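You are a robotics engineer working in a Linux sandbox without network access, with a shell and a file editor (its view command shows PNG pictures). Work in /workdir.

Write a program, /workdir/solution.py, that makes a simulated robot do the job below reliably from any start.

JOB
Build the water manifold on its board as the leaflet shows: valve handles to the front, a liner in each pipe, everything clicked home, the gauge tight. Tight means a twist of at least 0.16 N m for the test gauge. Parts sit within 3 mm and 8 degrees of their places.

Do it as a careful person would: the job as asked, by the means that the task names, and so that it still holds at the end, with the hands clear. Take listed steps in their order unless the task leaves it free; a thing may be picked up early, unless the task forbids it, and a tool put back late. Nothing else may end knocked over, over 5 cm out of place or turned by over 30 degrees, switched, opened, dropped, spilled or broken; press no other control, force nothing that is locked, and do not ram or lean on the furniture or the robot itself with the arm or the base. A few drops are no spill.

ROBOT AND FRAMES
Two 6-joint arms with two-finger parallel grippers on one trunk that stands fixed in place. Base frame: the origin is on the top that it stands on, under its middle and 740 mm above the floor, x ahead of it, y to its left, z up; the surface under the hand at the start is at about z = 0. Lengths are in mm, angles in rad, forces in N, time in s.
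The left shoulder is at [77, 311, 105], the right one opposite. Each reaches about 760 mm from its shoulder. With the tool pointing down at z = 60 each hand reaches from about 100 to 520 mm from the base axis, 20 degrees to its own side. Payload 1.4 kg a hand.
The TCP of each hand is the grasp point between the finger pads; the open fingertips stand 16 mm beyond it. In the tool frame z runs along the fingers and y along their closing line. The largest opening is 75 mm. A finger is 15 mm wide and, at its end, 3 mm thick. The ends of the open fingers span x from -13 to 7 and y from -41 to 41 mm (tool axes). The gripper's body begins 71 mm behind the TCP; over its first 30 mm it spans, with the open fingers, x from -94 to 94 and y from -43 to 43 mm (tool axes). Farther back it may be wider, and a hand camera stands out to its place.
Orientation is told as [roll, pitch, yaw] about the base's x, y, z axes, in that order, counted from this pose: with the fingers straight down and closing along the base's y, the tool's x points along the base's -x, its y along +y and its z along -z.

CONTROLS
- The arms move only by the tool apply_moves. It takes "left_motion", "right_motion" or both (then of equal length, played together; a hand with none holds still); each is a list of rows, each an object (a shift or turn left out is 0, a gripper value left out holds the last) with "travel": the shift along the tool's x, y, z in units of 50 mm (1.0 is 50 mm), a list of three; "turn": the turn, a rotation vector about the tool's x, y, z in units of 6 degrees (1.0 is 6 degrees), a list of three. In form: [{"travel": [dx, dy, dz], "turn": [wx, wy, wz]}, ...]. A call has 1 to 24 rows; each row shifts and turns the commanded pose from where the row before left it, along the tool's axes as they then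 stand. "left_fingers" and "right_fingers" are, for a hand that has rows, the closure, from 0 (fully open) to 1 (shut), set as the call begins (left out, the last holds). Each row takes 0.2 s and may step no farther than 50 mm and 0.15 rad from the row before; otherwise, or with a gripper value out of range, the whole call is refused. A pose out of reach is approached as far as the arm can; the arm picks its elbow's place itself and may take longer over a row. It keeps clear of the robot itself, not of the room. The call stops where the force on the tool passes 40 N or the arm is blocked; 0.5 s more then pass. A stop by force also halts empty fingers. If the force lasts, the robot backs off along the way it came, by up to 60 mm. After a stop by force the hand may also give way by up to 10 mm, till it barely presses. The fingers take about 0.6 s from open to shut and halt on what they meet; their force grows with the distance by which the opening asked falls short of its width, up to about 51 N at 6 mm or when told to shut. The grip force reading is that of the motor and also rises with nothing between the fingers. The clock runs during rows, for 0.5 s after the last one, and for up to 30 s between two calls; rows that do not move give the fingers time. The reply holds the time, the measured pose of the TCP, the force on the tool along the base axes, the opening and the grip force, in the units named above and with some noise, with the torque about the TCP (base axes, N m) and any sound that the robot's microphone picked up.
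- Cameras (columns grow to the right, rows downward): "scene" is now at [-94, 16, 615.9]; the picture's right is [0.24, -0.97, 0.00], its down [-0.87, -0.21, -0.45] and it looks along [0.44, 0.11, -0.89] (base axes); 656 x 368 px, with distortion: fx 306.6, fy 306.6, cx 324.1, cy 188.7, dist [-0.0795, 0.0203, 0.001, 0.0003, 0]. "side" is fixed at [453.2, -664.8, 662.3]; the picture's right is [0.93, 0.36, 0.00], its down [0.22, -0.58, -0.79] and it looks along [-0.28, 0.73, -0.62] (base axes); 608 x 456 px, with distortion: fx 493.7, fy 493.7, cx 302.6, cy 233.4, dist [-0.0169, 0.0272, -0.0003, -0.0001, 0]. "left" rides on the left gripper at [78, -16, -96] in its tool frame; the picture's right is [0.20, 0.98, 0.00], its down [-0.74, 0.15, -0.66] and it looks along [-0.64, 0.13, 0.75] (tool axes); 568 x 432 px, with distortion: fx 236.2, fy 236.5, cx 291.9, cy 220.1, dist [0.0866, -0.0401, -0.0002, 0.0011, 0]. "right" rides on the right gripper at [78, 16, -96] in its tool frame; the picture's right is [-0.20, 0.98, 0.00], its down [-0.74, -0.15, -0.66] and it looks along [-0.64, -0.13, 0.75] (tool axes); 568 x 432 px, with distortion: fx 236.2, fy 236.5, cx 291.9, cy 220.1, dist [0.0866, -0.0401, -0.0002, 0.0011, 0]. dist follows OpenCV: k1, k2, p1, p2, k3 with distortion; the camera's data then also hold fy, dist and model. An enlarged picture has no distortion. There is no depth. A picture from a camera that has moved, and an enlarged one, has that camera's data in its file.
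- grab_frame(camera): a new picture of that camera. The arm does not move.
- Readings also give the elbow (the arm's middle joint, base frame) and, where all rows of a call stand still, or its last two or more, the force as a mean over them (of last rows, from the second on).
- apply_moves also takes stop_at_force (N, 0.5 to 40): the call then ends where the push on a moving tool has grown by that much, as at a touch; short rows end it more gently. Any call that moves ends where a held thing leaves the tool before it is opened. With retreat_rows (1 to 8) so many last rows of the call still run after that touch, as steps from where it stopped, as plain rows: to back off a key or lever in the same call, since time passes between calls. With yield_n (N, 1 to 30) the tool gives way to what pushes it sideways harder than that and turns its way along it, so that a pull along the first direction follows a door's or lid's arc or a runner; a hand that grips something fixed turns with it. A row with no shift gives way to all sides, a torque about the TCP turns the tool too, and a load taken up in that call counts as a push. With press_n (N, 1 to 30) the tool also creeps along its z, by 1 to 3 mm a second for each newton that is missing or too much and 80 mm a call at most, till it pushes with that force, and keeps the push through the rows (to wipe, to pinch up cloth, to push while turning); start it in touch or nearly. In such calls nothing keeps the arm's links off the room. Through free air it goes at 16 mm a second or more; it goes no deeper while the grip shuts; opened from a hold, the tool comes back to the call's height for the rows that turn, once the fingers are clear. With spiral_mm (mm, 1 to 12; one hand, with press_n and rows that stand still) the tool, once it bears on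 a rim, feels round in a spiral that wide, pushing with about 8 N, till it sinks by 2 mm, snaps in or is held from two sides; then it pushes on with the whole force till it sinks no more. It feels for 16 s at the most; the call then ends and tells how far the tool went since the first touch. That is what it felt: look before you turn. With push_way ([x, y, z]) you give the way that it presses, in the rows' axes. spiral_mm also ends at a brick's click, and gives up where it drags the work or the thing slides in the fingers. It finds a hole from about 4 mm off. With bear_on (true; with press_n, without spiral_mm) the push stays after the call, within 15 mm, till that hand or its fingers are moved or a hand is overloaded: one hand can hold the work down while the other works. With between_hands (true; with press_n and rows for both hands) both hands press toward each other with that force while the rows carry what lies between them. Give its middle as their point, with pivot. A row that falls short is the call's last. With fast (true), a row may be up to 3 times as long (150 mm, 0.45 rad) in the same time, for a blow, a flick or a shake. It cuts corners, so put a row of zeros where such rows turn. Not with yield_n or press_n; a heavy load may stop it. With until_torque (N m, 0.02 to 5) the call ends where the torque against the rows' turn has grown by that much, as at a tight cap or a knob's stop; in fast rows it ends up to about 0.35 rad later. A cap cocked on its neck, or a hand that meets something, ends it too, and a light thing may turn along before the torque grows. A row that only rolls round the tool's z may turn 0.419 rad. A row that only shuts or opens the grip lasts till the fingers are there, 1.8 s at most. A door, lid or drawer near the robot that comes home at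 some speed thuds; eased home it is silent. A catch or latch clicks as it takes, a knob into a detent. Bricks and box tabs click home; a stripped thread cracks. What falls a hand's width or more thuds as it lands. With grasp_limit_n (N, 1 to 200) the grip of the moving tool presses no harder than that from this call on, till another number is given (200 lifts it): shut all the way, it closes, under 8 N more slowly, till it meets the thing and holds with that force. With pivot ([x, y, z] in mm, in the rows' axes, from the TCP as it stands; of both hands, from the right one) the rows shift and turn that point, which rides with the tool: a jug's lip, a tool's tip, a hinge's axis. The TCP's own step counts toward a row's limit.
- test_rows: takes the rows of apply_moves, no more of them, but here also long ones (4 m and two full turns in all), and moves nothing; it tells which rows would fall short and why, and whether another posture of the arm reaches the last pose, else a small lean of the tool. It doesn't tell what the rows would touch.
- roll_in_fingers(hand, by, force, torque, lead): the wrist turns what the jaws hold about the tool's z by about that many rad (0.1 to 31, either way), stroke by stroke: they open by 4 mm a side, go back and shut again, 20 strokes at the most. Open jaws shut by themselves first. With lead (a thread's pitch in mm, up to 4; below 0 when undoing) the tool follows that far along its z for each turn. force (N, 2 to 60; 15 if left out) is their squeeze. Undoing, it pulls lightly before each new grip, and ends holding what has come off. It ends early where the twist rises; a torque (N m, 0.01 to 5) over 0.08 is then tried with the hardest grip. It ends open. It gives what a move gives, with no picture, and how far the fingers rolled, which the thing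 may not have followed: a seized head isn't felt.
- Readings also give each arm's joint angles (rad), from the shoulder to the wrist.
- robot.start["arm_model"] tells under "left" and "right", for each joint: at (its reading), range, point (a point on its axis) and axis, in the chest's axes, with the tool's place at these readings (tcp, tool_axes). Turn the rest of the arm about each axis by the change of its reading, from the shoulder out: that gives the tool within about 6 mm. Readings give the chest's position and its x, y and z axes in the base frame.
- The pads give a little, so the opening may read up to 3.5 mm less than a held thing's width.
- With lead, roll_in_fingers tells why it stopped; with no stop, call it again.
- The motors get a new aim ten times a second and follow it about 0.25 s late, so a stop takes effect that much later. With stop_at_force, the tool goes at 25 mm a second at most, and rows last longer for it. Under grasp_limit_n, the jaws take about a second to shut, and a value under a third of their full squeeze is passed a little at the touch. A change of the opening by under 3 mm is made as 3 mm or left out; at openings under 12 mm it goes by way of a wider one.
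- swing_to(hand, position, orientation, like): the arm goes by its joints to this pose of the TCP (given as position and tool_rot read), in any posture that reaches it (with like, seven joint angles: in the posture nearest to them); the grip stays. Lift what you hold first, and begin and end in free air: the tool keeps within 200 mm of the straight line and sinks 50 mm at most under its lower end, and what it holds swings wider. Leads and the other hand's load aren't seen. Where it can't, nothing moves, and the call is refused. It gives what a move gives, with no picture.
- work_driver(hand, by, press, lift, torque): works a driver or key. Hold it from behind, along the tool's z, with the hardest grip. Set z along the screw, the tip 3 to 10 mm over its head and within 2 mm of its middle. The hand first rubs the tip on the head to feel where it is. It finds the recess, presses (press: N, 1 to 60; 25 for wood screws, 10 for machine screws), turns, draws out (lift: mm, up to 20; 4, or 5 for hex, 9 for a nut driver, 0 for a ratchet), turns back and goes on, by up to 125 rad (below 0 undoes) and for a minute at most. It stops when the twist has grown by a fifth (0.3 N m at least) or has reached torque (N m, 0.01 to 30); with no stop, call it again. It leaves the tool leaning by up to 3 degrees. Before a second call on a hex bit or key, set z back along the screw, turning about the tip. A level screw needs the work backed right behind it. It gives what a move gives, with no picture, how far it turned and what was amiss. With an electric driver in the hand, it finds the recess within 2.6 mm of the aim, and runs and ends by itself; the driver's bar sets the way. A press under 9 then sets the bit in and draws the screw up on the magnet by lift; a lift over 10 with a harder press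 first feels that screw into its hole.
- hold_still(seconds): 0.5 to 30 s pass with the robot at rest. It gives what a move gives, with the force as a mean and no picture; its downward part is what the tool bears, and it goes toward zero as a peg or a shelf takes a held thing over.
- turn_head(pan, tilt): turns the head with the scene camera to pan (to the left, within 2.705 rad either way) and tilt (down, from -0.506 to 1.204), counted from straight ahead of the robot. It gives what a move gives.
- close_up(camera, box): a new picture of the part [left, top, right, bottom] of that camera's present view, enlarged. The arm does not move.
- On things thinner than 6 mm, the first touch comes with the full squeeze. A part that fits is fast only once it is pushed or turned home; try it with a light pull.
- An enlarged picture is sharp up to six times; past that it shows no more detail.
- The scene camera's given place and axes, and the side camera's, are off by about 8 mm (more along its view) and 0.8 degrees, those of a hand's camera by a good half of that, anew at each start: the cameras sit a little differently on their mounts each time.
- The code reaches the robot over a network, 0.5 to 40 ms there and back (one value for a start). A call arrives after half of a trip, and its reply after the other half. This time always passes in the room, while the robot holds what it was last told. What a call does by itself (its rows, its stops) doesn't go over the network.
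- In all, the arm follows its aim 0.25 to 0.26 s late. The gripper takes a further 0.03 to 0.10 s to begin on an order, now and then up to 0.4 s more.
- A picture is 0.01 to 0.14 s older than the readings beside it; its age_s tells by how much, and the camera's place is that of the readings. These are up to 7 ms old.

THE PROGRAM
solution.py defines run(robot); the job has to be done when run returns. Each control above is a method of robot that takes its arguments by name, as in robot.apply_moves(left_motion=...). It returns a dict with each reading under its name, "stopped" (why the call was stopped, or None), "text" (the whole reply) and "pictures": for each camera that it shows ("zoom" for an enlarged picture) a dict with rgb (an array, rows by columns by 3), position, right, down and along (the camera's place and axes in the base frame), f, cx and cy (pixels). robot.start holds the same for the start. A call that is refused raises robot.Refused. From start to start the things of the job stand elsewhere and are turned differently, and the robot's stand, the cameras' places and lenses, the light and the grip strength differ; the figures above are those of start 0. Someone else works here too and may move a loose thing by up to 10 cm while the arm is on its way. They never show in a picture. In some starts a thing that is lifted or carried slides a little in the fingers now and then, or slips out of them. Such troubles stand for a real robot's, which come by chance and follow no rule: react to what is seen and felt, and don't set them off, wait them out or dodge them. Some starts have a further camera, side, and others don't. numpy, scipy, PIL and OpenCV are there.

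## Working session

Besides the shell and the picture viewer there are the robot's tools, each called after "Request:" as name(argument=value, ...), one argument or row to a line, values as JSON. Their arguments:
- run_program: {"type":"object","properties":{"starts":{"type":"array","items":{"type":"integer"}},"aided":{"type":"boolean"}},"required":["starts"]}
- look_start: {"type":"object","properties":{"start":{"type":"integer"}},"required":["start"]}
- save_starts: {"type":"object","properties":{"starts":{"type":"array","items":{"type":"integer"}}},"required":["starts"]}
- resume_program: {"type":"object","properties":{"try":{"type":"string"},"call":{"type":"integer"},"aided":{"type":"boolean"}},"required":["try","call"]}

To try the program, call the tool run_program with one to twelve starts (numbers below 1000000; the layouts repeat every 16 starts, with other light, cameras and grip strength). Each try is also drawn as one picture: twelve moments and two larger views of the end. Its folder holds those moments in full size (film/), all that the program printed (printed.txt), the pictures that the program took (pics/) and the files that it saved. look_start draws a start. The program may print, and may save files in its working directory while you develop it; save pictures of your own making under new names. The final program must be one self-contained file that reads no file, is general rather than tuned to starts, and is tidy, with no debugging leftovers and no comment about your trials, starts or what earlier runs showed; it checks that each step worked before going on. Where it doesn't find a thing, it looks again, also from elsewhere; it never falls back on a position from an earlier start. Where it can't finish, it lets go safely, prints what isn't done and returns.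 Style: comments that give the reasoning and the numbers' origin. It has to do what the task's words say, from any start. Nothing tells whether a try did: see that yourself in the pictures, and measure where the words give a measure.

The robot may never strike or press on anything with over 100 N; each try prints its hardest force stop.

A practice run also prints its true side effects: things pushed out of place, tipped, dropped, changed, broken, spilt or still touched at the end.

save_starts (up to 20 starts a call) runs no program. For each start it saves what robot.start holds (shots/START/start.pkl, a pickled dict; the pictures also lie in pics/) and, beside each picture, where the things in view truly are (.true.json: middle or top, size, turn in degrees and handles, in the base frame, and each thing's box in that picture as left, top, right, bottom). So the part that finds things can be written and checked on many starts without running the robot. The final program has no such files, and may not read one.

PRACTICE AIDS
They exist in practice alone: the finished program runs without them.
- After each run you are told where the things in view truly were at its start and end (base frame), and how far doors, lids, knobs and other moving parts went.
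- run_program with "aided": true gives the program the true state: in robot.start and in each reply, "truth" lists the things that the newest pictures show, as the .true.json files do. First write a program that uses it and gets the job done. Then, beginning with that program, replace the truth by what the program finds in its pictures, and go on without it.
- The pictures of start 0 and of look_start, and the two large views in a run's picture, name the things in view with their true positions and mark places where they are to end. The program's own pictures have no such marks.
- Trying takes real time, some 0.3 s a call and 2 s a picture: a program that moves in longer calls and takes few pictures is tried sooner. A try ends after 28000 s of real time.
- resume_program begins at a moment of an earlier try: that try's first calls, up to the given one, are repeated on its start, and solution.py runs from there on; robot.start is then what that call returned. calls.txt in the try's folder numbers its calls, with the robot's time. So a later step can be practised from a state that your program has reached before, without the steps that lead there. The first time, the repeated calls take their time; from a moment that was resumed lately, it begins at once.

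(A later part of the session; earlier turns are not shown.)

```bash
cd /workdir && cat src/c_kin.py src/d_see.py
```

```text
# ---------------------------------------------------------------------------------------------
# Kinematics. Link lengths and ranges are those of robot.start['arm_model'].
# ---------------------------------------------------------------------------------------------

SIDE = {'left': -1, 'right': 1}
JOINT_LOW = np.array([-2.583, -1.536, 0.035, -1.536, 0.035, -2.059])
JOINT_HIGH = np.array([3.019, 2.059, 3.054, 1.536, 3.107, 2.059])
WRIST_TO_TCP = spin(1, np.pi / 2) @ shift(44, 0, 166.3)
FOREARM, FOREARM_BEND = np.hypot(245, 60), np.arctan2(60, 245)
FINGERS_DOWN = spin(1, np.pi)
STIFFNESS = np.array([80e3, 80e3, 80e3, 10e3, 10e3, 10e3])     # N mm per rad, measured by pressing


def arm_base(hand):
    return shift(60, -300 * SIDE[hand])


def links(hand, q):
    """The frames of the six links and of the tool, for one posture or a stack of them."""
    side = SIDE[hand]
    turret = arm_base(hand) @ spin(2, side * q[..., 0])
    upper = turret @ shift(20, 0, 105) @ spin(1, q[..., 1])
    fore = upper @ shift(0, 0, 264) @ spin(1, q[..., 2] - np.pi / 2)
    wrist = fore @ shift(245, 0, 60) @ spin(1, q[..., 3])
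    fork = wrist @ shift(74) @ spin(2, side * (np.pi / 2 - q[..., 4]))
    flange = fork @ spin(0, side * q[..., 5])
    return turret, upper, fore, wrist, fork, flange, flange @ WRIST_TO_TCP


def tool_pose(hand, q):
    return links(hand, q)[-1]


def jacobian(hand, q, point=np.zeros(3)):
    """How the tool moves and turns at a point for each joint: six twists, as columns."""
    side, frames = SIDE[hand], links(hand, q)[:6]
    axes = np.stack([sign * pose[..., :3, axis] for pose, axis, sign
                     in zip(frames, (2, 1, 1, 1, 2, 0), (side, 1, 1, 1, -side, side))], -1)
    levers = point[..., None] - np.stack([pose[..., :3, 3] for pose in frames], -1)
    return np.concatenate([np.cross(axes, levers, axis=-2), axes], -2)


def give(hand, q, force):
    """How far beyond a posture the joints must be aimed for the TCP to exert a force."""
    return force @ jacobian(hand, q, tool_pose(hand, q)[..., :3, 3])[..., :3, :] / STIFFNESS


def posture(hand, pose):
    """The joint angles for a tool pose or a stack of them, elbow up; NaN beyond the arm's length."""
    side = SIDE[hand]
    flange = inverse(arm_base(hand)) @ pose @ inverse(WRIST_TO_TCP)
    x, y, z = np.moveaxis(flange[..., :3, 3], -1, 0)
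    yaw = np.arctan2(y, x)
    rot = spin(2, -yaw) @ flange
    dip = np.arctan2(-rot[..., 2, 0], rot[..., 0, 0])
    dip = wrap(dip - np.pi / 2) + np.pi / 2
    out, up = np.hypot(x, y) - 20 - 74 * np.cos(dip), z - 105 + 74 * np.sin(dip)
    cosine = (out ** 2 + up ** 2 - 264 ** 2 - FOREARM ** 2) / (2 * 264 * FOREARM)
    bend = np.arccos(np.where(abs(cosine) <= 1, cosine, np.nan))
    shoulder = np.arctan2(out, up) - np.arctan2(FOREARM * np.sin(bend), 264 + FOREARM * cosine)
    elbow = bend + FOREARM_BEND
    return np.stack([side * yaw, shoulder, elbow, dip + np.pi / 2 - shoulder - elbow,
                     np.pi / 2 - side * np.arcsin(np.clip(rot[..., 1, 0], -1, 1)),
                     side * np.arctan2(-rot[..., 1, 2], rot[..., 1, 1])], -1)


def joint_room(q):
    """How far a posture is from the nearest joint limit or from the stretched elbow."""
    room = np.minimum(np.minimum(q - JOINT_LOW, JOINT_HIGH - q).min(-1), (q[..., 2] - FOREARM_BEND) / 3)
    return np.nan_to_num(room, nan=-1.0)


def weight_torques(hand, q):
    """The joints' load (N m) from about 1 kg each at the elbow, the wrist and the palm."""
    frames, twists = links(hand, q), jacobian(hand, q)
    torques = np.zeros(q.shape)
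    for joints, pose in ((2, frames[2]), (3, frames[3]), (6, frames[6] @ shift(-44, 0, -100))):
        rise = twists[..., 2, :] + twists[..., 3, :] * pose[..., 1, 3:] - twists[..., 4, :] * pose[..., 0, 3:]
        torques[..., :joints] -= 0.01 * rise[..., :joints]
    return torques


def read_posture(reply, hand):
    """The posture from the tool's reading, which has finer steps than the joints' own."""
    roll, pitch, yaw = reply[hand + '_tool_rot']
    pose = shift(*reply[hand + '_position']) @ spin(2, yaw) @ spin(1, pitch) @ spin(0, roll) @ FINGERS_DOWN
    fine, coarse = posture(hand, pose), np.delete(reply[hand + '_joint angles'], 2)
    return fine if np.all(abs(fine - coarse) < 0.02) else coarse


# ---------------------------------------------------------------------------------------------
# Pictures
# ---------------------------------------------------------------------------------------------

class Lens:
    def __init__(self, picture):
        self.focal = np.array([picture['f'], picture.get('fy', picture['f'])])
        self.centre = np.array([picture['cx'], picture['cy']])
        self.bend = np.array(picture.get('dist', np.zeros(5)), float)
        self.size = np.array(picture['rgb'].shape[1::-1])

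    def pixels(self, points):
        """Where points given in the camera's axes show, by OpenCV's lens model."""
        depth = np.maximum(points[..., 2], 5.0)
        a, b = points[..., 0] / depth, points[..., 1] / depth
        k1, k2, p1, p2, k3 = self.bend
        if k1:
            rr = np.minimum(a * a + b * b, 2.6)     # the polynomial folds back beyond the corners
            radial = 1 + rr * (k1 + rr * (k2 + rr * k3))
            a, b = (a * radial + 2 * p1 * a * b + p2 * (rr + 2 * a * a),
                    b * radial + 2 * p2 * a * b + p1 * (rr + 2 * b * b))
        return np.stack([a, b], -1) * self.focal + self.centre

    def shows(self, points, border=4):
        pixels = self.pixels(points)
        return (points[..., 2] > 20) & np.all((pixels > border) & (pixels < self.size - 1 - border), -1)


class View(Lens):
    """A picture, and the maps that the models are matched against."""
    TURNS = 8   # edge directions told apart

    def __init__(self, camera, picture, table_colour):
        super().__init__(picture)
        self.camera = camera
        self.rgb = cv2.GaussianBlur(picture['rgb'].astype(np.float32), (0, 0), 0.7) / np.float32(table_colour)
        # On this scale an edge is about as strong in a shadow as in the light.
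        self.tone = np.float32(100) * np.log(self.rgb + np.float32(0.5))
        self.maps = {}

    def look_up(self, maps, layer, pixels):
        """Values of a stack of maps at these pixels; nothing outside the picture."""
        u, v = np.rint(pixels[..., 0]).astype(int), np.rint(pixels[..., 1]).astype(int)
        inside = (u >= 0) & (v >= 0) & (u < self.size[0]) & (v < self.size[1])
        return maps[layer, v * inside, u * inside] * inside

    def colour_maps(self, blur):
        """For each colour, how well the pixels fit its ranges, from 0 to 1."""
        if 'colour' not in self.maps:
            hue, saturation, value = cv2.split(cv2.cvtColor(self.rgb, cv2.COLOR_RGB2HSV))
            hue[hue > 300] -= 360
            self.maps['colour'] = [
                within(saturation, saturations, 0.08) * within(value, values, 0.15)
                * (within(hue, hues, 4) if hues else 1) for hues, saturations, values in COLOURS.values()]
        if ('colour', blur) not in self.maps:
            self.maps['colour', blur] = np.array([cv2.GaussianBlur(m, (0, 0), blur / 2) for m in self.maps['colour']])
        return self.maps['colour', blur]

    def colour_distance(self, colour):
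        """How far each pixel is from a patch of this colour."""
        if ('distance', colour) not in self.maps:
            self.maps['distance', colour] = cv2.distanceTransform(np.uint8(self.colour_maps(2)[colour] < 0.5), cv2.DIST_L2, 3)
        return self.maps['distance', colour]

    def edge_maps(self, blur):
        """For each direction, the nearness to an edge, less what clutter there gives by chance."""
        if 'edge' not in self.maps:
            smooth = cv2.GaussianBlur(self.tone, (0, 0), 0.7)
            du, dv = (cv2.Sobel(smooth, cv2.CV_32F, *order) for order in ((1, 0), (0, 1)))
            channel = (du * du + dv * dv).argmax(2)[..., None]
            du, dv = (np.take_along_axis(d, channel, 2)[..., 0] for d in (du, dv))
            found = cv2.Canny((8 * du).astype(np.int16), (8 * dv).astype(np.int16), 70, 130, L2gradient=True) > 0
            turn = np.arctan2(dv, du) * self.TURNS / np.pi
            self.maps['edge'] = [
                cv2.distanceTransform(np.uint8(~found | (abs((turn - i + 4) % self.TURNS - 4) > 0.9)), cv2.DIST_L2, 3)
                for i in range(self.TURNS)]
        if ('edge', blur) not in self.maps:
            near = [np.exp(-0.5 * (np.minimum(d, 5 * blur) / blur) ** 2) for d in self.maps['edge']]
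            self.maps['edge', blur] = np.array([m - 0.7 * cv2.blur(m, (int(8 * blur) | 1,) * 2) for m in near])
        return self.maps['edge', blur]

    def score(self, pixels, normals, spots, colours, blur):
        """How well edge samples and colour spots lie, for each of a stack of guesses."""
        blur = 2 ** int(np.clip(round(np.log2(blur)), 0, 4))
        turn = np.rint(np.arctan2(normals[..., 1], normals[..., 0]) * self.TURNS / np.pi).astype(int) % self.TURNS
        total = self.look_up(self.edge_maps(blur), turn, pixels).sum(-1) / max(1, pixels.shape[-2])
        if len(colours):
            total = total + 0.5 * self.look_up(self.colour_maps(blur), colours, spots).mean(-1)
        return total

    def edges_across(self, pixels, normals, reach):
        """Offsets and strengths of the three best edges across each sample, within reach."""
        steps = np.arange(-np.ceil(reach) - 2, np.ceil(reach) + 2.1, 0.5)
        across = pixels[:, None] + steps[:, None] * normals[:, None]
        profile = 0
        for aside in (-1.2, 0, 1.2):
            at = (across + aside * normals[:, None, ::-1] * [1, -1]).astype(np.float32)
            profile = profile + cv2.remap(self.rgb, at, None, cv2.INTER_LINEAR, borderMode=cv2.BORDER_REPLICATE) / 3
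        # Plain values place an edge without bias; its strength is taken against the local level.
        slope = length(profile[:, 4:] - profile[:, :-4])
        level = 0.5 + profile.mean((1, 2))[:, None]
        slope *= 100 / level
        before, here, after = slope[:, :-2], slope[:, 1:-1], slope[:, 2:]
        strength = np.where((here > before) & (here >= after) & (here > 4.5), here, 0)
        offset = steps[3:-3] + 0.25 * (before - after) / np.minimum(before - 2 * here + after, -1e-6)
        best = np.argsort(-strength, axis=1)[:, :3]
        return np.take_along_axis(offset, best, 1), np.take_along_axis(strength, best, 1)


def within(values, limits, soft):
    return np.clip(np.minimum(values - limits[0], limits[1] - values) / soft + 1, 0, 1)


class Samples:
    """What should show of some things in a view, and how it moves with the filter's errors."""

    def __init__(self, world, view, names, state):
        frames = world.frames(state)
        camera, camera_moves = frames[view.camera + ' camera']
        to_camera, eye = inverse(camera), camera[:3, 3]
        points, directions, tags, owners = [], [], [], []
        for i, name in enumerate(names):
            pose = frames[name][0]
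            edges, spots = world.things[name].shape.seen_from((inverse(pose) @ camera)[:3, 3])
            points.append(carry(pose, np.vstack([edges[:, :3], spots[:, :3]])))
            directions.append(np.vstack([edges[:, 3:6] @ pose[:3, :3].T, 0 * spots[:, :3]]))
            tags.append(np.r_[edges[:, 6] + 1000 * i, -1 - spots[:, 3]])
            owners.append(np.full(len(tags[-1]), i))
        points, directions, tags, owners = (np.concatenate(a) for a in (points, directions, tags, owners))
        self.possible = np.bincount(owners[tags >= 0], minlength=len(names))
        keep = np.flatnonzero(view.shows(carry(to_camera, points)))
        for name, shape, pose, grow in world.screens(frames, view.camera):
            other = keep[owners[keep] != (names.index(name) if name in names else -1)]
            hidden = shape.hides((inverse(pose) @ camera)[:3, 3], carry(inverse(pose), points[other]), grow)
            keep = np.setdiff1d(keep, other[hidden])
        points, directions, tags, owners = points[keep], directions[keep], tags[keep].astype(int), owners[keep]

        local = carry(to_camera, points)
        pixels = view.pixels(local)
        slope = np.stack([(view.pixels(local + 0.01 * axis) - pixels) / 0.01 for axis in camera[:3, :3]], -1)
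        per_twist = np.concatenate([slope, np.cross(points[:, None], slope)], -1)
        moves = np.zeros((len(points), 2, len(state)))
        for i, name in enumerate(names):
            moves[owners == i] = per_twist[owners == i] @ (frames[name][1] - camera_moves)
        along = (slope @ directions[..., None])[..., 0]
        scale = view.focal[0] / length(points - eye)
        edge, spot = (tags >= 0) & (length(along) > 0.15 * scale), tags < 0
        self.pixels, self.moves, self.scale = pixels[edge], moves[edge], scale[edge]
        self.normals = unit(along[edge])[:, ::-1] * [-1, 1]
        self.edge, self.owner = tags[edge], owners[edge]
        self.spots, self.spot_moves = pixels[spot], moves[spot]
        self.colours, self.spot_owner = -1 - tags[spot], owners[spot]


# ---------------------------------------------------------------------------------------------
# The world: one Kalman filter over the arms' errors, the cameras' mounts and the things' poses
# ---------------------------------------------------------------------------------------------

class Thing:
    def __init__(self, shape, slot):
        self.shape, self.slot = shape, slot
        self.parent = None          # 'table', a hand or another thing; None while not found
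        self.pose = np.eye(4)       # in the parent's frame


class World:
    # An arm's errors: per joint a fixed offset and a bending under the arm's weight (rad per N m),
    # the place of its foot, and per joint a rest that changes as the arm moves.
    OFFSET = np.array([0.03, 0.03, 0.03, 0.03, 0.03, 0.03])
    BENDING = np.array([0.0, 0.004, 0.007, 0.025, 0.025, 0.02])
    FOOT = np.array([7.0, 7.0, 7.0])
    DRIFT = np.array([0.007, 0.007, 0.007, 0.01, 0.01, 0.01])
    HAND_MOUNT = (4, 2.5, 4, 0.008, 0.008, 0.008)
    HEAD_MOUNT = (8, 8, 12, 0.014, 0.014, 0.014)

    def __init__(self):
        self.state, self.cover = np.zeros(0), np.zeros((0, 0))
        self.things, self.slots = {}, {}
        self.q, self.opening = {}, {}
        self.head = np.eye(4)
        self.random = np.random.default_rng(0)
        self.slots['scene camera'] = self.add_errors(self.HEAD_MOUNT)
        for hand, side in SIDE.items():
            self.slots[hand] = self.add_errors(np.r_[self.OFFSET, self.BENDING, self.FOOT, self.DRIFT])
            self.slots[hand + ' camera'] = self.add_errors(self.HAND_MOUNT)
            for sign in (-1, 1):
                self.things[f'{hand} finger {sign}'] = Thing(finger_shape(sign), None)
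        self.body = {hand: [(1, link_shape((-28, 28), 32, (-25, 295))), (2, link_shape((-40, 280), 38, (-10, 95))),
                            (3, link_shape((-35, 100), 38, (-35, 35))), (3, link_shape((42, 106), 32, (30, 100))),
                            (0, post_shape(52, 140)), (6, palm_shape()), (6, camera_shape(side))]
                     for hand, side in SIDE.items()}

    def add_errors(self, spread):
        n = len(self.state)
        self.state = np.r_[self.state, np.zeros(len(spread))]
        self.cover = np.pad(self.cover, (0, len(spread)))
        self.cover[n:, n:] = np.diag(np.square(spread))
        return slice(n, len(self.state))

    def add(self, name, shape):
        self.things[name] = Thing(shape, self.add_errors(np.zeros(6)))

    def put(self, name, parent, pose, spread):
        """Sets a thing anew, with the doubt along and about its own axes."""
        thing = self.things[name]
        thing.parent, thing.pose = parent, pose
        self.state[thing.slot] = self.cover[thing.slot] = self.cover[:, thing.slot] = 0
        self.doubt(thing.slot, spread)

    def doubt(self, slot, spread):
        self.cover[slot, slot] += np.diag(np.square(spread))

    def age(self):
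        """Picture after picture repeats the models' errors, so the filter must not grow ever surer."""
        for name, thing in self.things.items():
            if thing.slot and name != 'board':
                self.doubt(thing.slot, (0.3, 0.3, 0, 0, 0, 0.002) if thing.parent == 'table' else (0.05, 0.05, 0.05, 0, 0, 0))

    def note(self, reply):
        """Takes in the arms' readings. The drift is forgotten over about half a radian of travel."""
        for hand in SIDE:
            q = read_posture(reply, hand)
            travel = length(q - self.q.get(hand, q))
            if hand not in self.q or self.has_moved(hand, q):
                self.q[hand] = q
                keep, drift = np.exp(-travel / 0.5), slice(self.slots[hand].stop - 6, self.slots[hand].stop)
                self.state[drift] *= keep
                self.cover[drift] *= keep
                self.cover[:, drift] *= keep
                self.doubt(drift, self.DRIFT * np.sqrt(1 - keep ** 2))
            self.opening[hand] = reply[hand + '_gripper_width']
            for sign in (-1, 1):
                finger = self.things[f'{hand} finger {sign}']
                finger.parent, finger.pose = hand, shift(y=sign * self.opening[hand] / 2)

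    def has_moved(self, hand, q):
        """Whether a reading differs from the last by more than its last digits."""
        step = as_six(inverse(tool_pose(hand, self.q[hand])) @ tool_pose(hand, q))
        return length(step[:3]) > 0.25 or length(step[3:]) > 0.003

    def error_map(self, hand, q):
        """True less read joint angles, per unit of each of the arm's errors."""
        moves = jacobian(hand, q, tool_pose(hand, q)[..., :3, 3]) * np.repeat([1, 300], 3)[:, None]
        back = np.swapaxes(moves, -1, -2)
        # The damping keeps the foot's share finite where the arm is stretched out.
        foot = back @ np.linalg.inv(moves @ back + 15 ** 2 * np.eye(6))[..., :3]
        each = np.eye(6) + 0 * moves
        return np.concatenate([each, each * weight_torques(hand, q)[..., None], foot, each], -1)

    def true_posture(self, hand, q=None):
        q = self.q[hand] if q is None else q
        return q + self.error_map(hand, q) @ self.state[self.slots[hand]]

    def read_for(self, hand, true):
        """The reading at which the arm truly has this posture."""
        q = true
        for _ in range(2):
            q = q + true - self.true_posture(hand, q)
        return q

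    def frames(self, state=None):
        """For each hand, camera and found thing: its pose, and its twist per unit of each error."""
        state = self.state if state is None else state
        frames = {'table': (np.eye(4), np.zeros((6, len(state))))}

        def hang(name, parent, pose, slot):
            pose, moves = frames[parent][0] @ pose, frames[parent][1].copy()
            if slot:
                pose = pose @ nudge(state[slot])
                moves[:, slot] += twist_map(pose)
            frames[name] = pose, moves

        hang('scene camera', 'table', self.head, self.slots['scene camera'])
        for hand, side in SIDE.items():
            errors = self.error_map(hand, self.q[hand])
            q = self.q[hand] + errors @ state[self.slots[hand]]
            frames[hand] = tool_pose(hand, q), np.zeros((6, len(state)))
            frames[hand][1][:, self.slots[hand]] = jacobian(hand, q) @ errors
            mount = shift(78, 16.3 * side, -96.3) @ spin(2, 0.2044 * side) @ spin(1, -0.7152) @ spin(2, np.pi / 2)
            hang(hand + ' camera', hand, mount, self.slots[hand + ' camera'])
        waiting = [name for name, thing in self.things.items() if thing.parent]
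        for name in waiting:
            thing = self.things[name]
            if thing.parent in frames:
                hang(name, thing.parent, thing.pose, thing.slot)
            elif thing.parent in waiting:
                waiting.append(name)
        return frames

    def pose(self, name):
        return self.frames()[name][0]

    def skin(self, name):
        return self.things[name].shape.skin(16)

    def spread(self, name, other, point):
        """Standard deviations of one frame against another, at a point, in base axes."""
        frames = self.frames()
        moves = twist_map(shift(*-point)) @ (frames[name][1] - frames[other][1])
        return np.sqrt(np.maximum(np.diag(moves @ self.cover @ moves.T), 0))

    def screens(self, frames, camera=None):
        """All that may hide something from a camera: name, shape, pose and a margin for its outline."""
        for name, thing in self.things.items():
            if name in frames:
                yield name, thing.shape, frames[name][0], -0.15 if thing.slot else 0.7
        for hand in SIDE:
            poses = links(hand, self.true_posture(hand))
            for link, shape in self.body[hand][:-1 if hand == camera else None]:
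                yield hand, shape, poses[link], 2.0

    def root(self):
        """A matrix whose columns are independent errors of one standard deviation each."""
        scale = np.sqrt(np.maximum(np.diag(self.cover), 1e-18))
        values, vectors = np.linalg.eigh(self.cover / np.outer(scale, scale))
        keep = values > 1e-9
        return scale[:, None] * vectors[:, keep] * np.sqrt(values[keep])

    def rough_fit(self, view, samples, root):
        """Searches the errors that move the picture most, by breeding the best guesses."""
        few = self.random.permutation(len(samples.pixels))[:160]
        some = self.random.permutation(len(samples.spots))[:70]
        moves, spot_moves = samples.moves[few] @ root, samples.spot_moves[some] @ root
        values, vectors = np.linalg.eigh(np.tensordot(moves, moves, ((0, 1), (0, 1))) / len(few))
        largest = np.flatnonzero(values > 0.5)[::-1][:8]
        ways, sway = vectors.T[largest], np.sqrt(values[largest])
        if not len(sway) or sway[0] < 1.5:
            return np.zeros(root.shape[1])
        moves, spot_moves = moves @ ways.T, spot_moves @ ways.T
        blur = np.clip(sway[0] / 3, 2, 12)
        guesses = 1.3 * self.random.normal(size=(2500, len(sway)))
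        guesses[0] = 0
        while True:
            score = view.score(samples.pixels[few] + np.tensordot(guesses, moves, (1, 2)), samples.normals[few],
                               samples.spots[some] + np.tensordot(guesses, spot_moves, (1, 2)), samples.colours[some], blur)
            best = guesses[np.argsort(0.004 * np.sum(guesses ** 2, 1) - score)[:40]]
            if blur < 1.2:
                return best[0] @ ways
            jitter = self.random.normal(size=(600, len(sway))) * np.minimum(0.6, 0.5 * blur / sway)
            guesses = np.vstack([best, np.tile(best, (15, 1)) + jitter])
            blur *= 0.75

    def fit(self, view, names):
        """Matches these things' edges in a view, without changing the filter."""
        root = self.root()
        samples = Samples(self, view, names, self.state)
        if len(samples.pixels) < 10:
            return Match(names)
        errors = self.rough_fit(view, samples, root)
        for reach in (5, 3.5, 2.5, 2):
            samples = Samples(self, view, names, self.state + root @ errors)
            if len(samples.pixels) < 10:
                return Match(names)
            # Pixel noise plus the models' own error; samples of one edge share the latter.
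            noise = np.hypot(0.35, 0.12 * samples.scale)
            shared = np.sqrt(np.maximum(1, np.bincount(samples.edge)[samples.edge] / 2))
            offsets, strengths = view.edges_across(samples.pixels, samples.normals, reach * max(1, noise.mean()))
            rows = np.einsum('ni,nij->nj', samples.normals, samples.moves) @ root
            step = np.zeros(len(errors))
            for width in np.array([1.2, 0.9, 0.7]) * reach:
                misses = (offsets - (rows @ step)[:, None]) / (width * noise[:, None])
                trust = np.minimum(strengths / 12, 1) / (1 + misses ** 2) ** 2
                pick = np.arange(len(trust)), trust.argmax(1)
                weights = trust[pick] / noise ** 2 / shared
                normal = rows.T @ (rows * weights[:, None]) + np.eye(len(errors))
                step = np.linalg.solve(normal, rows.T @ (weights * offsets[pick]) - errors)
            errors = errors + step
        match = Match(names)
        match.state, match.cover = self.state + root @ errors, root @ np.linalg.solve(normal, root.T)
        match.strain = length(errors)
        misses = offsets[pick] - rows @ step
        hit = (strengths[pick] > 0) & (abs(misses) < 2.2 * noise)
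        tint = view.look_up(view.colour_maps(1), samples.colours, samples.spots)
        for i, name in enumerate(names):
            edges, spots = samples.owner == i, samples.spot_owner == i
            match.shown[name] = edges.sum() / max(1, samples.possible[i])
            match.edges[name] = hit[edges].sum() / (edges.sum() + 2)
            match.colour[name] = (tint[spots].sum() + 0.5) / (spots.sum() + 1)
        match.samples, match.hit, match.misses = samples, hit, misses
        return match

    def accept(self, match):
        self.state, self.cover = match.state, match.cover

    def scan(self, view, shape, places, turns, step, count):
        """The best few poses among turns at places `step` apart: by colour first, then by edges too."""
        to_camera, centre = inverse(self.pose(view.camera + ' camera')), shape.middle()
        middle = carry(to_camera, places + carry(turns, centre[None]).mean(0))
        keep = view.shows(middle)
        for colour in np.unique(shape.spots[:, 3]).astype(int):
            spots = shape.spots[shape.spots[:, 3] == colour, :3]
            if len(spots) > 0.2 * len(shape.spots):
                reach = (np.median(length(spots - centre)) + step) * view.focal[0] / middle[:, 2]
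                keep &= view.look_up(view.colour_distance(colour)[None], 0, view.pixels(middle)) < reach
        poses = (shift(*places[keep].T)[:, None] @ turns).reshape(-1, 4, 4)
        local = to_camera @ poses
        middle = carry(local, centre[None])[:, 0]
        keep = view.shows(middle)
        poses, local, middle = poses[keep], local[keep], middle[keep]
        eyes = inverse(local)[:, :3, 3]
        # Poses that are seen from about the same side and distance share one outline.
        kinds = np.rint(2.5 * unit(eyes)) @ [1, 8, 64] + 512 * np.rint(np.log2(length(middle)))
        scores = np.zeros(len(poses))
        for kind in np.unique(kinds):
            group = np.flatnonzero(kinds == kind)
            edges, spots = shape.seen_from(eyes[group].mean(0))
            edges, spots = self.random.permutation(edges)[:70], self.random.permutation(spots)[:24]
            if len(spots) < 3:
                continue
            blur = max(1, 0.5 * step * view.focal[0] / length(middle[group]).mean())
            colours = spots[:, 3].astype(int)
            tint = view.look_up(view.colour_maps(2), colours[:8], view.pixels(carry(local[group], spots[:8, :3])))
            group = group[tint.mean(1) > 0.25]
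            pixels = view.pixels(carry(local[group], edges[:, :3]))
            along = view.pixels(carry(local[group], edges[:, :3] + 0.1 * edges[:, 3:6])) - pixels
            scores[group] = view.score(pixels, along[..., ::-1] * [-1, 1],
                                       view.pixels(carry(local[group], spots[:, :3])), colours, blur)
        found = []
        while len(found) < count and np.any(scores > 0.3):
            best = scores.argmax()
            found.append((scores[best], poses[best]))
            alike = np.sum(poses[:, :3, :3] * poses[best, :3, :3], (1, 2)) > 1.5
            scores[alike & (length(middle - middle[best]) < 3 * step)] = 0
            scores[length(poses[:, :3, 3] - poses[best, :3, 3]) < 2.5 * step * (len(turns) < 7)] = 0
        return found


class Match:
    """The outcome of a fit: for each thing the shares of it in view, of edges met and of right colour."""

    def __init__(self, names):
        self.shown, self.edges, self.colour = (dict.fromkeys(names, 0.0) for _ in range(3))
        self.state = self.cover = None
        self.strain = 0.0   # how far the fit moved the filter, in standard deviations

    def merit(self, name):
        return self.edges[name] + 0.5 * self.colour[name] + 0.6 * self.shown[name] - 0.02 * self.strain

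    def good(self, name):
        """Whether a thing that was searched for is there."""
        return self.shown[name] > 0.25 and self.edges[name] > 0.45 and self.colour[name] > 0.45

    def sound(self, name):
        """Whether a thing is where it was expected. In a shadow its edges may make up for its colour."""
        return self.shown[name] > 0.12 and self.edges[name] + 0.5 * min(self.colour[name], 0.55) > 0.72
```

```bash
cd /workdir && cat src/e_room.py src/f_rig.py
```

```text
# ---------------------------------------------------------------------------------------------
# Keeping clear of things
# ---------------------------------------------------------------------------------------------

class Room:
    """The height of all that stands on the table, as one arm has to keep clear of it."""
    CELL = 2.0
    CORNER = np.array([-560.0, -1000.0])
    WIDENINGS = np.array([0, 2, 4, 6, 10, 14, 20, 28])
    LOOSE_TOP = 66.0    # of the tallest loose thing, which someone may have put anywhere

    def __init__(self, world, hand, without=()):
        self.world, self.hand = world, hand
        frames = world.frames()
        solids = [carry(frames[name][0], solid.corners) for name, thing in world.things.items()
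                  if name in frames and name not in without and thing.parent != hand for solid in thing.shape.solids]
        for arm in SIDE:
            poses = links(arm, world.true_posture(arm))
            solids += [carry(poses[link], shape.corners()) for link, shape in world.body[arm]
                       if link == 0 or arm not in (hand, *without)]
        # The head's mast with its foot.
        solids += [56 * circle(12) + [0, 0, 70], np.array([(x, y, 900.0) for x in (-220, 25) for y in (-35, 35)])]
        heights = np.zeros((1000, 600), np.float32)
        for corners in sorted(solids, key=lambda c: c[:, 2].max()):
            outline = cv2.convexHull(np.int32((corners[:, :2] - self.CORNER) / self.CELL * 16))
            cv2.fillConvexPoly(heights, outline, float(corners[:, 2].max()), shift=4)
        # Beyond the job's own area there is the wall ahead, and higher furniture to the sides.
        x, y = (self.CORNER[i] + self.CELL * np.arange(n) for i, n in enumerate(heights.shape[::-1]))
        aside = abs(y - frames['board'][0][1, 3]) > 590
        heights[aside] = np.maximum(heights[aside], 230)
        heights[:, x > 600] = 900
        layers = [heights]
        for more in np.diff(self.WIDENINGS):
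            size = int(2 * more / self.CELL) + 1
            layers.append(cv2.dilate(layers[-1], cv2.getStructuringElement(cv2.MORPH_ELLIPSE, (size, size))))
        self.heights = np.stack(layers, -1).reshape(-1, len(layers))

    def gaps(self, points, floor=0.0):
        """How far points are from anything, up to the last widening; below 0 inside it."""
        cell = np.clip(np.rint((points[..., :2] - self.CORNER) / self.CELL).astype(int), 0, [599, 999])
        cell = cell[..., 1] * 600 + cell[..., 0]
        gaps = np.full(cell.shape, float(self.WIDENINGS[-1]))
        near = points[..., 2] < self.heights[cell, -1] + self.WIDENINGS[-1]
        gaps[near] = np.minimum(points[near][:, 2:] - self.heights[cell[near]], self.WIDENINGS + 1).max(-1)
        return np.minimum(gaps, points[..., 2] - floor)

    def clearance(self, q, opening, load=None, floor=0.0):
        """For each true posture, the least gap at the fingertips and that at all the rest.

        The load is a held shape with its pose in the tool; it counts with the fingertips.
        """
        poses = links(self.hand, q)
        fingers = np.vstack([self.world.things[f'{self.hand} finger {sign}'].shape.skin(9)
                             + [0, sign * opening / 2, 0] for sign in (-1, 1)])
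        tips = fingers[fingers[:, 2] > -16]
        if load:
            tips = np.vstack([tips, carry(load[1], load[0].skin(12))])
        rest = [carry(poses[6], fingers[fingers[:, 2] <= -16])]
        rest += [carry(poses[link], shape.skin(16 if link == 6 else 26))
                 for link, shape in self.world.body[self.hand] if link > 2]
        tips, rest = carry(poses[6], tips), np.concatenate(rest, 1)
        gaps = self.gaps(rest, floor).min(1)
        # The hand against its own upper arm, taken as a rod of 45 mm radius.
        own = carry(inverse(poses[1]), np.concatenate([tips[:, ::3], rest[:, ::3]], 1))
        own[..., 2] -= np.clip(own[..., 2], 0, 264)
        gaps = np.minimum(gaps, length(own).min(1) - 45)
        for link, shape in self.world.body[self.hand][:2]:
            points = carry(poses[link], shape.skin(26))
            away = length(points[..., :2] - arm_base(self.hand)[:2, 3]) > 95
            gaps = np.minimum(gaps, self.gaps(points).min(1, where=away, initial=99))
        return self.gaps(tips, floor).min(1), gaps

    def route(self, start, goal, opening, load=None):
        """Postures that lead from start to goal in straight joint moves, or None.

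        A moving arm strays by a centimetre or so, hence 18 mm of room, less only near the ends.
        """
        def gap(q):
            return np.minimum(*self.clearance(q, opening, load, self.LOOSE_TOP))

        ends = np.array([start, goal])
        end_points, end_gaps = tool_pose(self.hand, ends)[:, :3, 3], gap(ends)

        def free(a, b):
            q = np.linspace(a, b, int(abs(b - a).max() / 0.025) + 2)
            from_ends = length(tool_pose(self.hand, q)[:, None, :3, 3] - end_points)
            return np.all(gap(q) >= np.minimum(18, (end_gaps - 2.5 + 0.2 * from_ends).min(1)))

        if free(start, goal):
            return [goal]
        random = self.world.random
        for stray in (0.15, 0.3, 0.6):
            # Leaning the upper arm back and opening the elbow and the wrist all raise the hand.
            nodes = start + np.clip(random.uniform(-0.5, 1.5, (60, 1)), 0, 1) * (goal - start)
            nodes += stray * (random.normal(size=(60, 6)) * 0.6 - np.array([0, 1, 0.5, 0.7, 0, 0]) * random.uniform(0, 2, (60, 1)))
            nodes = np.vstack([ends, nodes[(joint_room(nodes) > 0.05) & (abs(nodes[:, 4] - np.pi / 2) < 1.3) & (gap(nodes) >= 20)]])
            costs = length((nodes[:, None] - nodes) * [1, 1, 1, 0.6, 0.5, 0.3]) + 0.05
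            checked = set()
            for _ in range(80):
                before = dijkstra(costs, indices=1, return_predecessors=True)[1]
                if before[0] < 0:
                    break
                path = [0]
                while path[-1] != 1:
                    path.append(before[path[-1]])
                for leg in zip(path, path[1:]):
                    if leg not in checked and not free(*nodes[list(leg)]):
                        costs[leg] = costs[leg[::-1]] = 0
                        break
                    checked.add(leg)
                else:
                    return list(nodes[path[1:]])
        return None



# ---------------------------------------------------------------------------------------------
# Driving the arms and the cameras
# ---------------------------------------------------------------------------------------------

class Rig:
    """The robot's controls, in terms of joint postures, kept in step with the world."""
    # Raised above everything, and leaning out to the back, where the arm hides nothing.
    RAISED = np.array([-0.1, 1.3, 0.9, np.pi / 2, 0.0])
    PARKED = np.array([-2.25, 0.6, 0.7, 0.55, np.pi / 2, 0.0])
    FRICTION = 0.0045   # rad by which a joint stays behind its aim, measured in slow sweeps

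    def __init__(self, robot):
        self.robot, self.world = robot, World()
        self.reply = robot.start
        self.world.note(robot.start)
        self.aim = dict(self.world.q)                       # the posture each arm is told to have
        self.sag = {hand: np.zeros(6) for hand in SIDE}     # how far it stays from that, beyond friction
        self.weight = dict.fromkeys(SIDE, 0.0)              # of what it carries
        self.stopped = set()                                # the arms whose aim is only roughly known
        self.snaps = 0                                      # how often a part was heard to go home
        self.popped = False                                 # whether one was heard to come loose again
        # Most of each first picture is the grey table, which gives the camera's white balance.
        # The lower part of a hand's picture shows the gripper.
        self.table_colour = {camera: np.median(picture['rgb'][:260 if camera in SIDE else None].reshape(-1, 3), 0)
                             for camera, picture in robot.start['pictures'].items()}
        self.lenses = {camera: Lens(picture) for camera, picture in robot.start['pictures'].items()}

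    def call(self, control, **arguments):
        reply = getattr(self.robot, control)(**arguments)
        if 'left_position' in reply:
            self.reply = reply
            self.world.note(reply)
            heard = ' '.join(line for line in reply['text'].splitlines() if line.startswith('heard'))
            self.snaps += 'snap' in heard or 'click' in heard
            self.popped |= 'pop' in heard
            for name, thing in self.world.things.items():
                if thing.slot and thing.parent in SIDE and self.world.opening[thing.parent] < GRIPS[kind_of(name)].width - 5:
                    self.lose_aim(thing.parent)
                    self.weight[thing.parent], thing.parent = 0.0, None
                    raise Trouble(f'the {name} slipped out of the fingers')
        return reply

    def lose_aim(self, hand):
        """After a stop, the arm is aimed at about where it is."""
        self.aim[hand], self.sag[hand] = self.world.q[hand], np.zeros(6)
        self.stopped.add(hand)

    def find_aim(self, hand):
        """Rows count from the aim, so it has to be known exactly: a swing to the present pose sets it."""
        self.stopped.discard(hand)
        q, reply = self.world.q[hand], self.reply
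        self.call('swing_to', hand=hand, position=list(reply[hand + '_position']),
                  orientation=list(reply[hand + '_tool_rot']), like=list(reply[hand + '_joint angles']))
        self.aim[hand], self.sag[hand] = q, np.zeros(6)

    def play(self, hand, postures, opening=None, **options):
        """Sends these postures as rows, split where a step is too long. Tells whether all ran."""
        if opening is not None:
            options[hand + '_fingers'] = float(np.clip(1 - opening / 75, 0, 1))
        rows, aims, last = [], [], self.aim[hand]
        for q in np.clip(postures, JOINT_LOW, JOINT_HIGH):
            step = as_six(inverse(tool_pose(hand, last)) @ tool_pose(hand, q))
            parts = int(max(length(step[:3]) / 46, length(step[3:]) / 0.142)) + 1
            for aim in np.linspace(last, q, parts + 1)[1:]:
                step = as_six(inverse(tool_pose(hand, last)) @ tool_pose(hand, aim))
                rows.append({'travel': (step[:3] / 50).tolist(), 'turn': (step[3:] / (6 * DEG)).tolist()})
                aims.append(aim)
                last = aim
        for first in range(0, len(rows), 24):
            reply = self.call('apply_moves', **{hand + '_motion': rows[first:first + 24]}, **options)
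            self.aim[hand] = aims[first:first + 24][-1]
            if reply['stopped']:
                self.lose_aim(hand)
                return False
            if 'out of reach' in reply['text']:
                self.stopped.add(hand)
        return True

    def leg(self, hand, a, b, pace):
        """Rows for a straight joint move that eases in and out, at most `pace` mm a row."""
        poses = tool_pose(hand, np.linspace(a, b, 12))
        steps = np.array([as_six(step) for step in inverse(poses[:-1]) @ poses[1:]])
        rate = 11 * max(length(steps[:, :3]).max() / pace, length(steps[:, 3:]).max() / 0.14)
        speeds = np.r_[0.4, np.ones(max(0, int(np.ceil(rate - 0.8)))), 0.4]
        return list(a + np.outer(np.cumsum(speeds) / speeds.sum(), b - a))

    def glide(self, hand, postures, pace=44, opening=None):
        rows, last = [], self.aim[hand]
        for q in postures:
            rows += self.leg(hand, last, q, pace)
            last = q
        return self.play(hand, rows + [last], opening)

    def lead(self, hand, q, push=0.0):
        """The aim that holds a posture, with the load, and with a push straight down."""
        return q + self.sag[hand] + give(hand, self.world.true_posture(hand, q), (self.weight[hand] - push) * UP)

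    def travel(self, hand, goal, opening=None, load=None):
        """Goes round all obstacles to a true posture."""
        world = self.world
        if hand in self.stopped:
            self.find_aim(hand)
        route = Room(world, hand).route(world.true_posture(hand), goal, opening or world.opening[hand], load)
        if route is None:
            raise Trouble(f'the {hand} arm has no free way')
        self.sag[hand] = np.clip(self.sag[hand], -0.015, 0.015)
        aims = [self.lead(hand, world.read_for(hand, q)) for q in route]
        if not self.glide(hand, aims, 32 if load else 44, None if load else opening):
            raise Trouble(f'the {hand} arm was stopped on its way')

    def park(self, hand):
        if abs(self.aim[hand] - self.PARKED).max() > 0.1:
            if 'board' in self.world.frames():
                self.travel(hand, self.world.true_posture(hand, self.PARKED))
            else:
                self.glide(hand, [np.r_[yaw, self.RAISED] for yaw in (self.aim[hand][0], -1.9)] + [self.PARKED])

    def reach(self, hand, poses):
        true = posture(hand, poses)
        if np.isnan(true).any():
            raise Trouble(f'the {hand} arm does not reach there')
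        return true

    def postures(self, hand, poses):
        """The readings at which the tool truly has these poses."""
        return self.world.read_for(hand, self.reach(hand, poses))

    def follow(self, hand, poses, push=0.0):
        """Takes the tool through true poses, each joint aimed ahead by its friction. Returns their lag."""
        path = self.postures(hand, poses)
        ways = path - np.vstack([self.world.q[hand]] * 3 + [path])[:-3]
        if not self.play(hand, self.lead(hand, path, push) + self.FRICTION * np.clip(ways / 0.004, -1, 1)):
            raise Trouble(f'the {hand} arm was stopped')
        return path[-1] - self.world.q[hand]

    def steer(self, hand, pose, pace=15, free=True):
        """Moves the tool in a straight line. In free air, what it misses by is learned as sag."""
        before, start = self.world.q[hand], self.world.pose(hand)
        step = as_six(inverse(start) @ pose)
        n = int(max(length(step[:3]) / pace, length(step[3:]) / 0.1)) + 1
        shares = np.r_[np.arange(1, n), n - 0.3, n] / n if n > 1 else [1.0]
        lag = self.follow(hand, np.array([start @ nudge(step * share) for share in shares]))
        if free:
            self.sag[hand] += np.where(abs(self.world.q[hand] - before) > 0.005, 0.7, 0.3) * lag

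    def servo(self, hand, pose, within, points=np.zeros((1, 3)), pace=15):
        """Steers until these points of the tool are so near their places sideways, and nearly so in height."""
        for _ in range(5):
            self.steer(hand, pose, pace)
            miss = carry(self.world.pose(hand), points) - carry(pose, points)
            if length(miss[:, :2]).max() < within and abs(miss[:, 2]).max() < 1 + within:
                break
        return miss

    def set_fingers(self, hand, opening, squeeze=200):
        self.play(hand, [self.aim[hand]], opening, grasp_limit_n=squeeze)
        return self.world.opening[hand]

    def press(self, hand, pose, snaps):
        """Pushes down toward a pose in steps of 5 N till more snaps than so many are heard, and eases off."""
        q, push = self.postures(hand, pose), 0
        # The robot itself stops at a reading of 40 N, so the last steps are smaller.
        while self.snaps <= snaps and push < 60 and length(self.reply[hand + '_force']) < 38.5:
            step = 5 if length(self.reply[hand + '_force']) < 32 else 2
            push += step
            if not self.play(hand, [self.lead(hand, q, push - step / 2), self.lead(hand, q, push)]):
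                return
        self.play(hand, [self.lead(hand, q, rest) for rest in np.linspace(push, 1.5, 5)[1:]])

    def view(self, camera, picture=None):
        """A new picture, or the given one, ready for matching."""
        picture = picture or self.call('grab_frame', camera=camera)['pictures'][camera]
        self.world.age()
        if camera == 'scene':
            axes, _, back = np.linalg.svd(np.array([picture['right'], picture['down'], picture['along']], float).T)
            self.world.head = shift(*picture['position'])
            self.world.head[:3, :3] = axes @ back
        return View(camera, picture, self.table_colour[camera])

    def close_up(self, camera, points):
        """An enlarged picture of the part of a camera's view in which these points lie."""
        lens = self.lenses[camera]
        pixels = lens.pixels(carry(inverse(self.world.pose(camera + ' camera')), points))
        low, high = np.clip(pixels.min(0), 0, lens.size), np.clip(pixels.max(0), 0, lens.size)
        half = lens.size / 2 * np.clip(((high - low) / lens.size).max(), 1 / 6, 1)
        middle = np.clip((low + high) / 2, half, lens.size - half)
        reply = self.call('close_up', camera=camera, box=np.r_[middle - half, middle + half].tolist())
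        self.world.age()
        return View(camera, reply['pictures']['zoom'], self.table_colour[camera])
```

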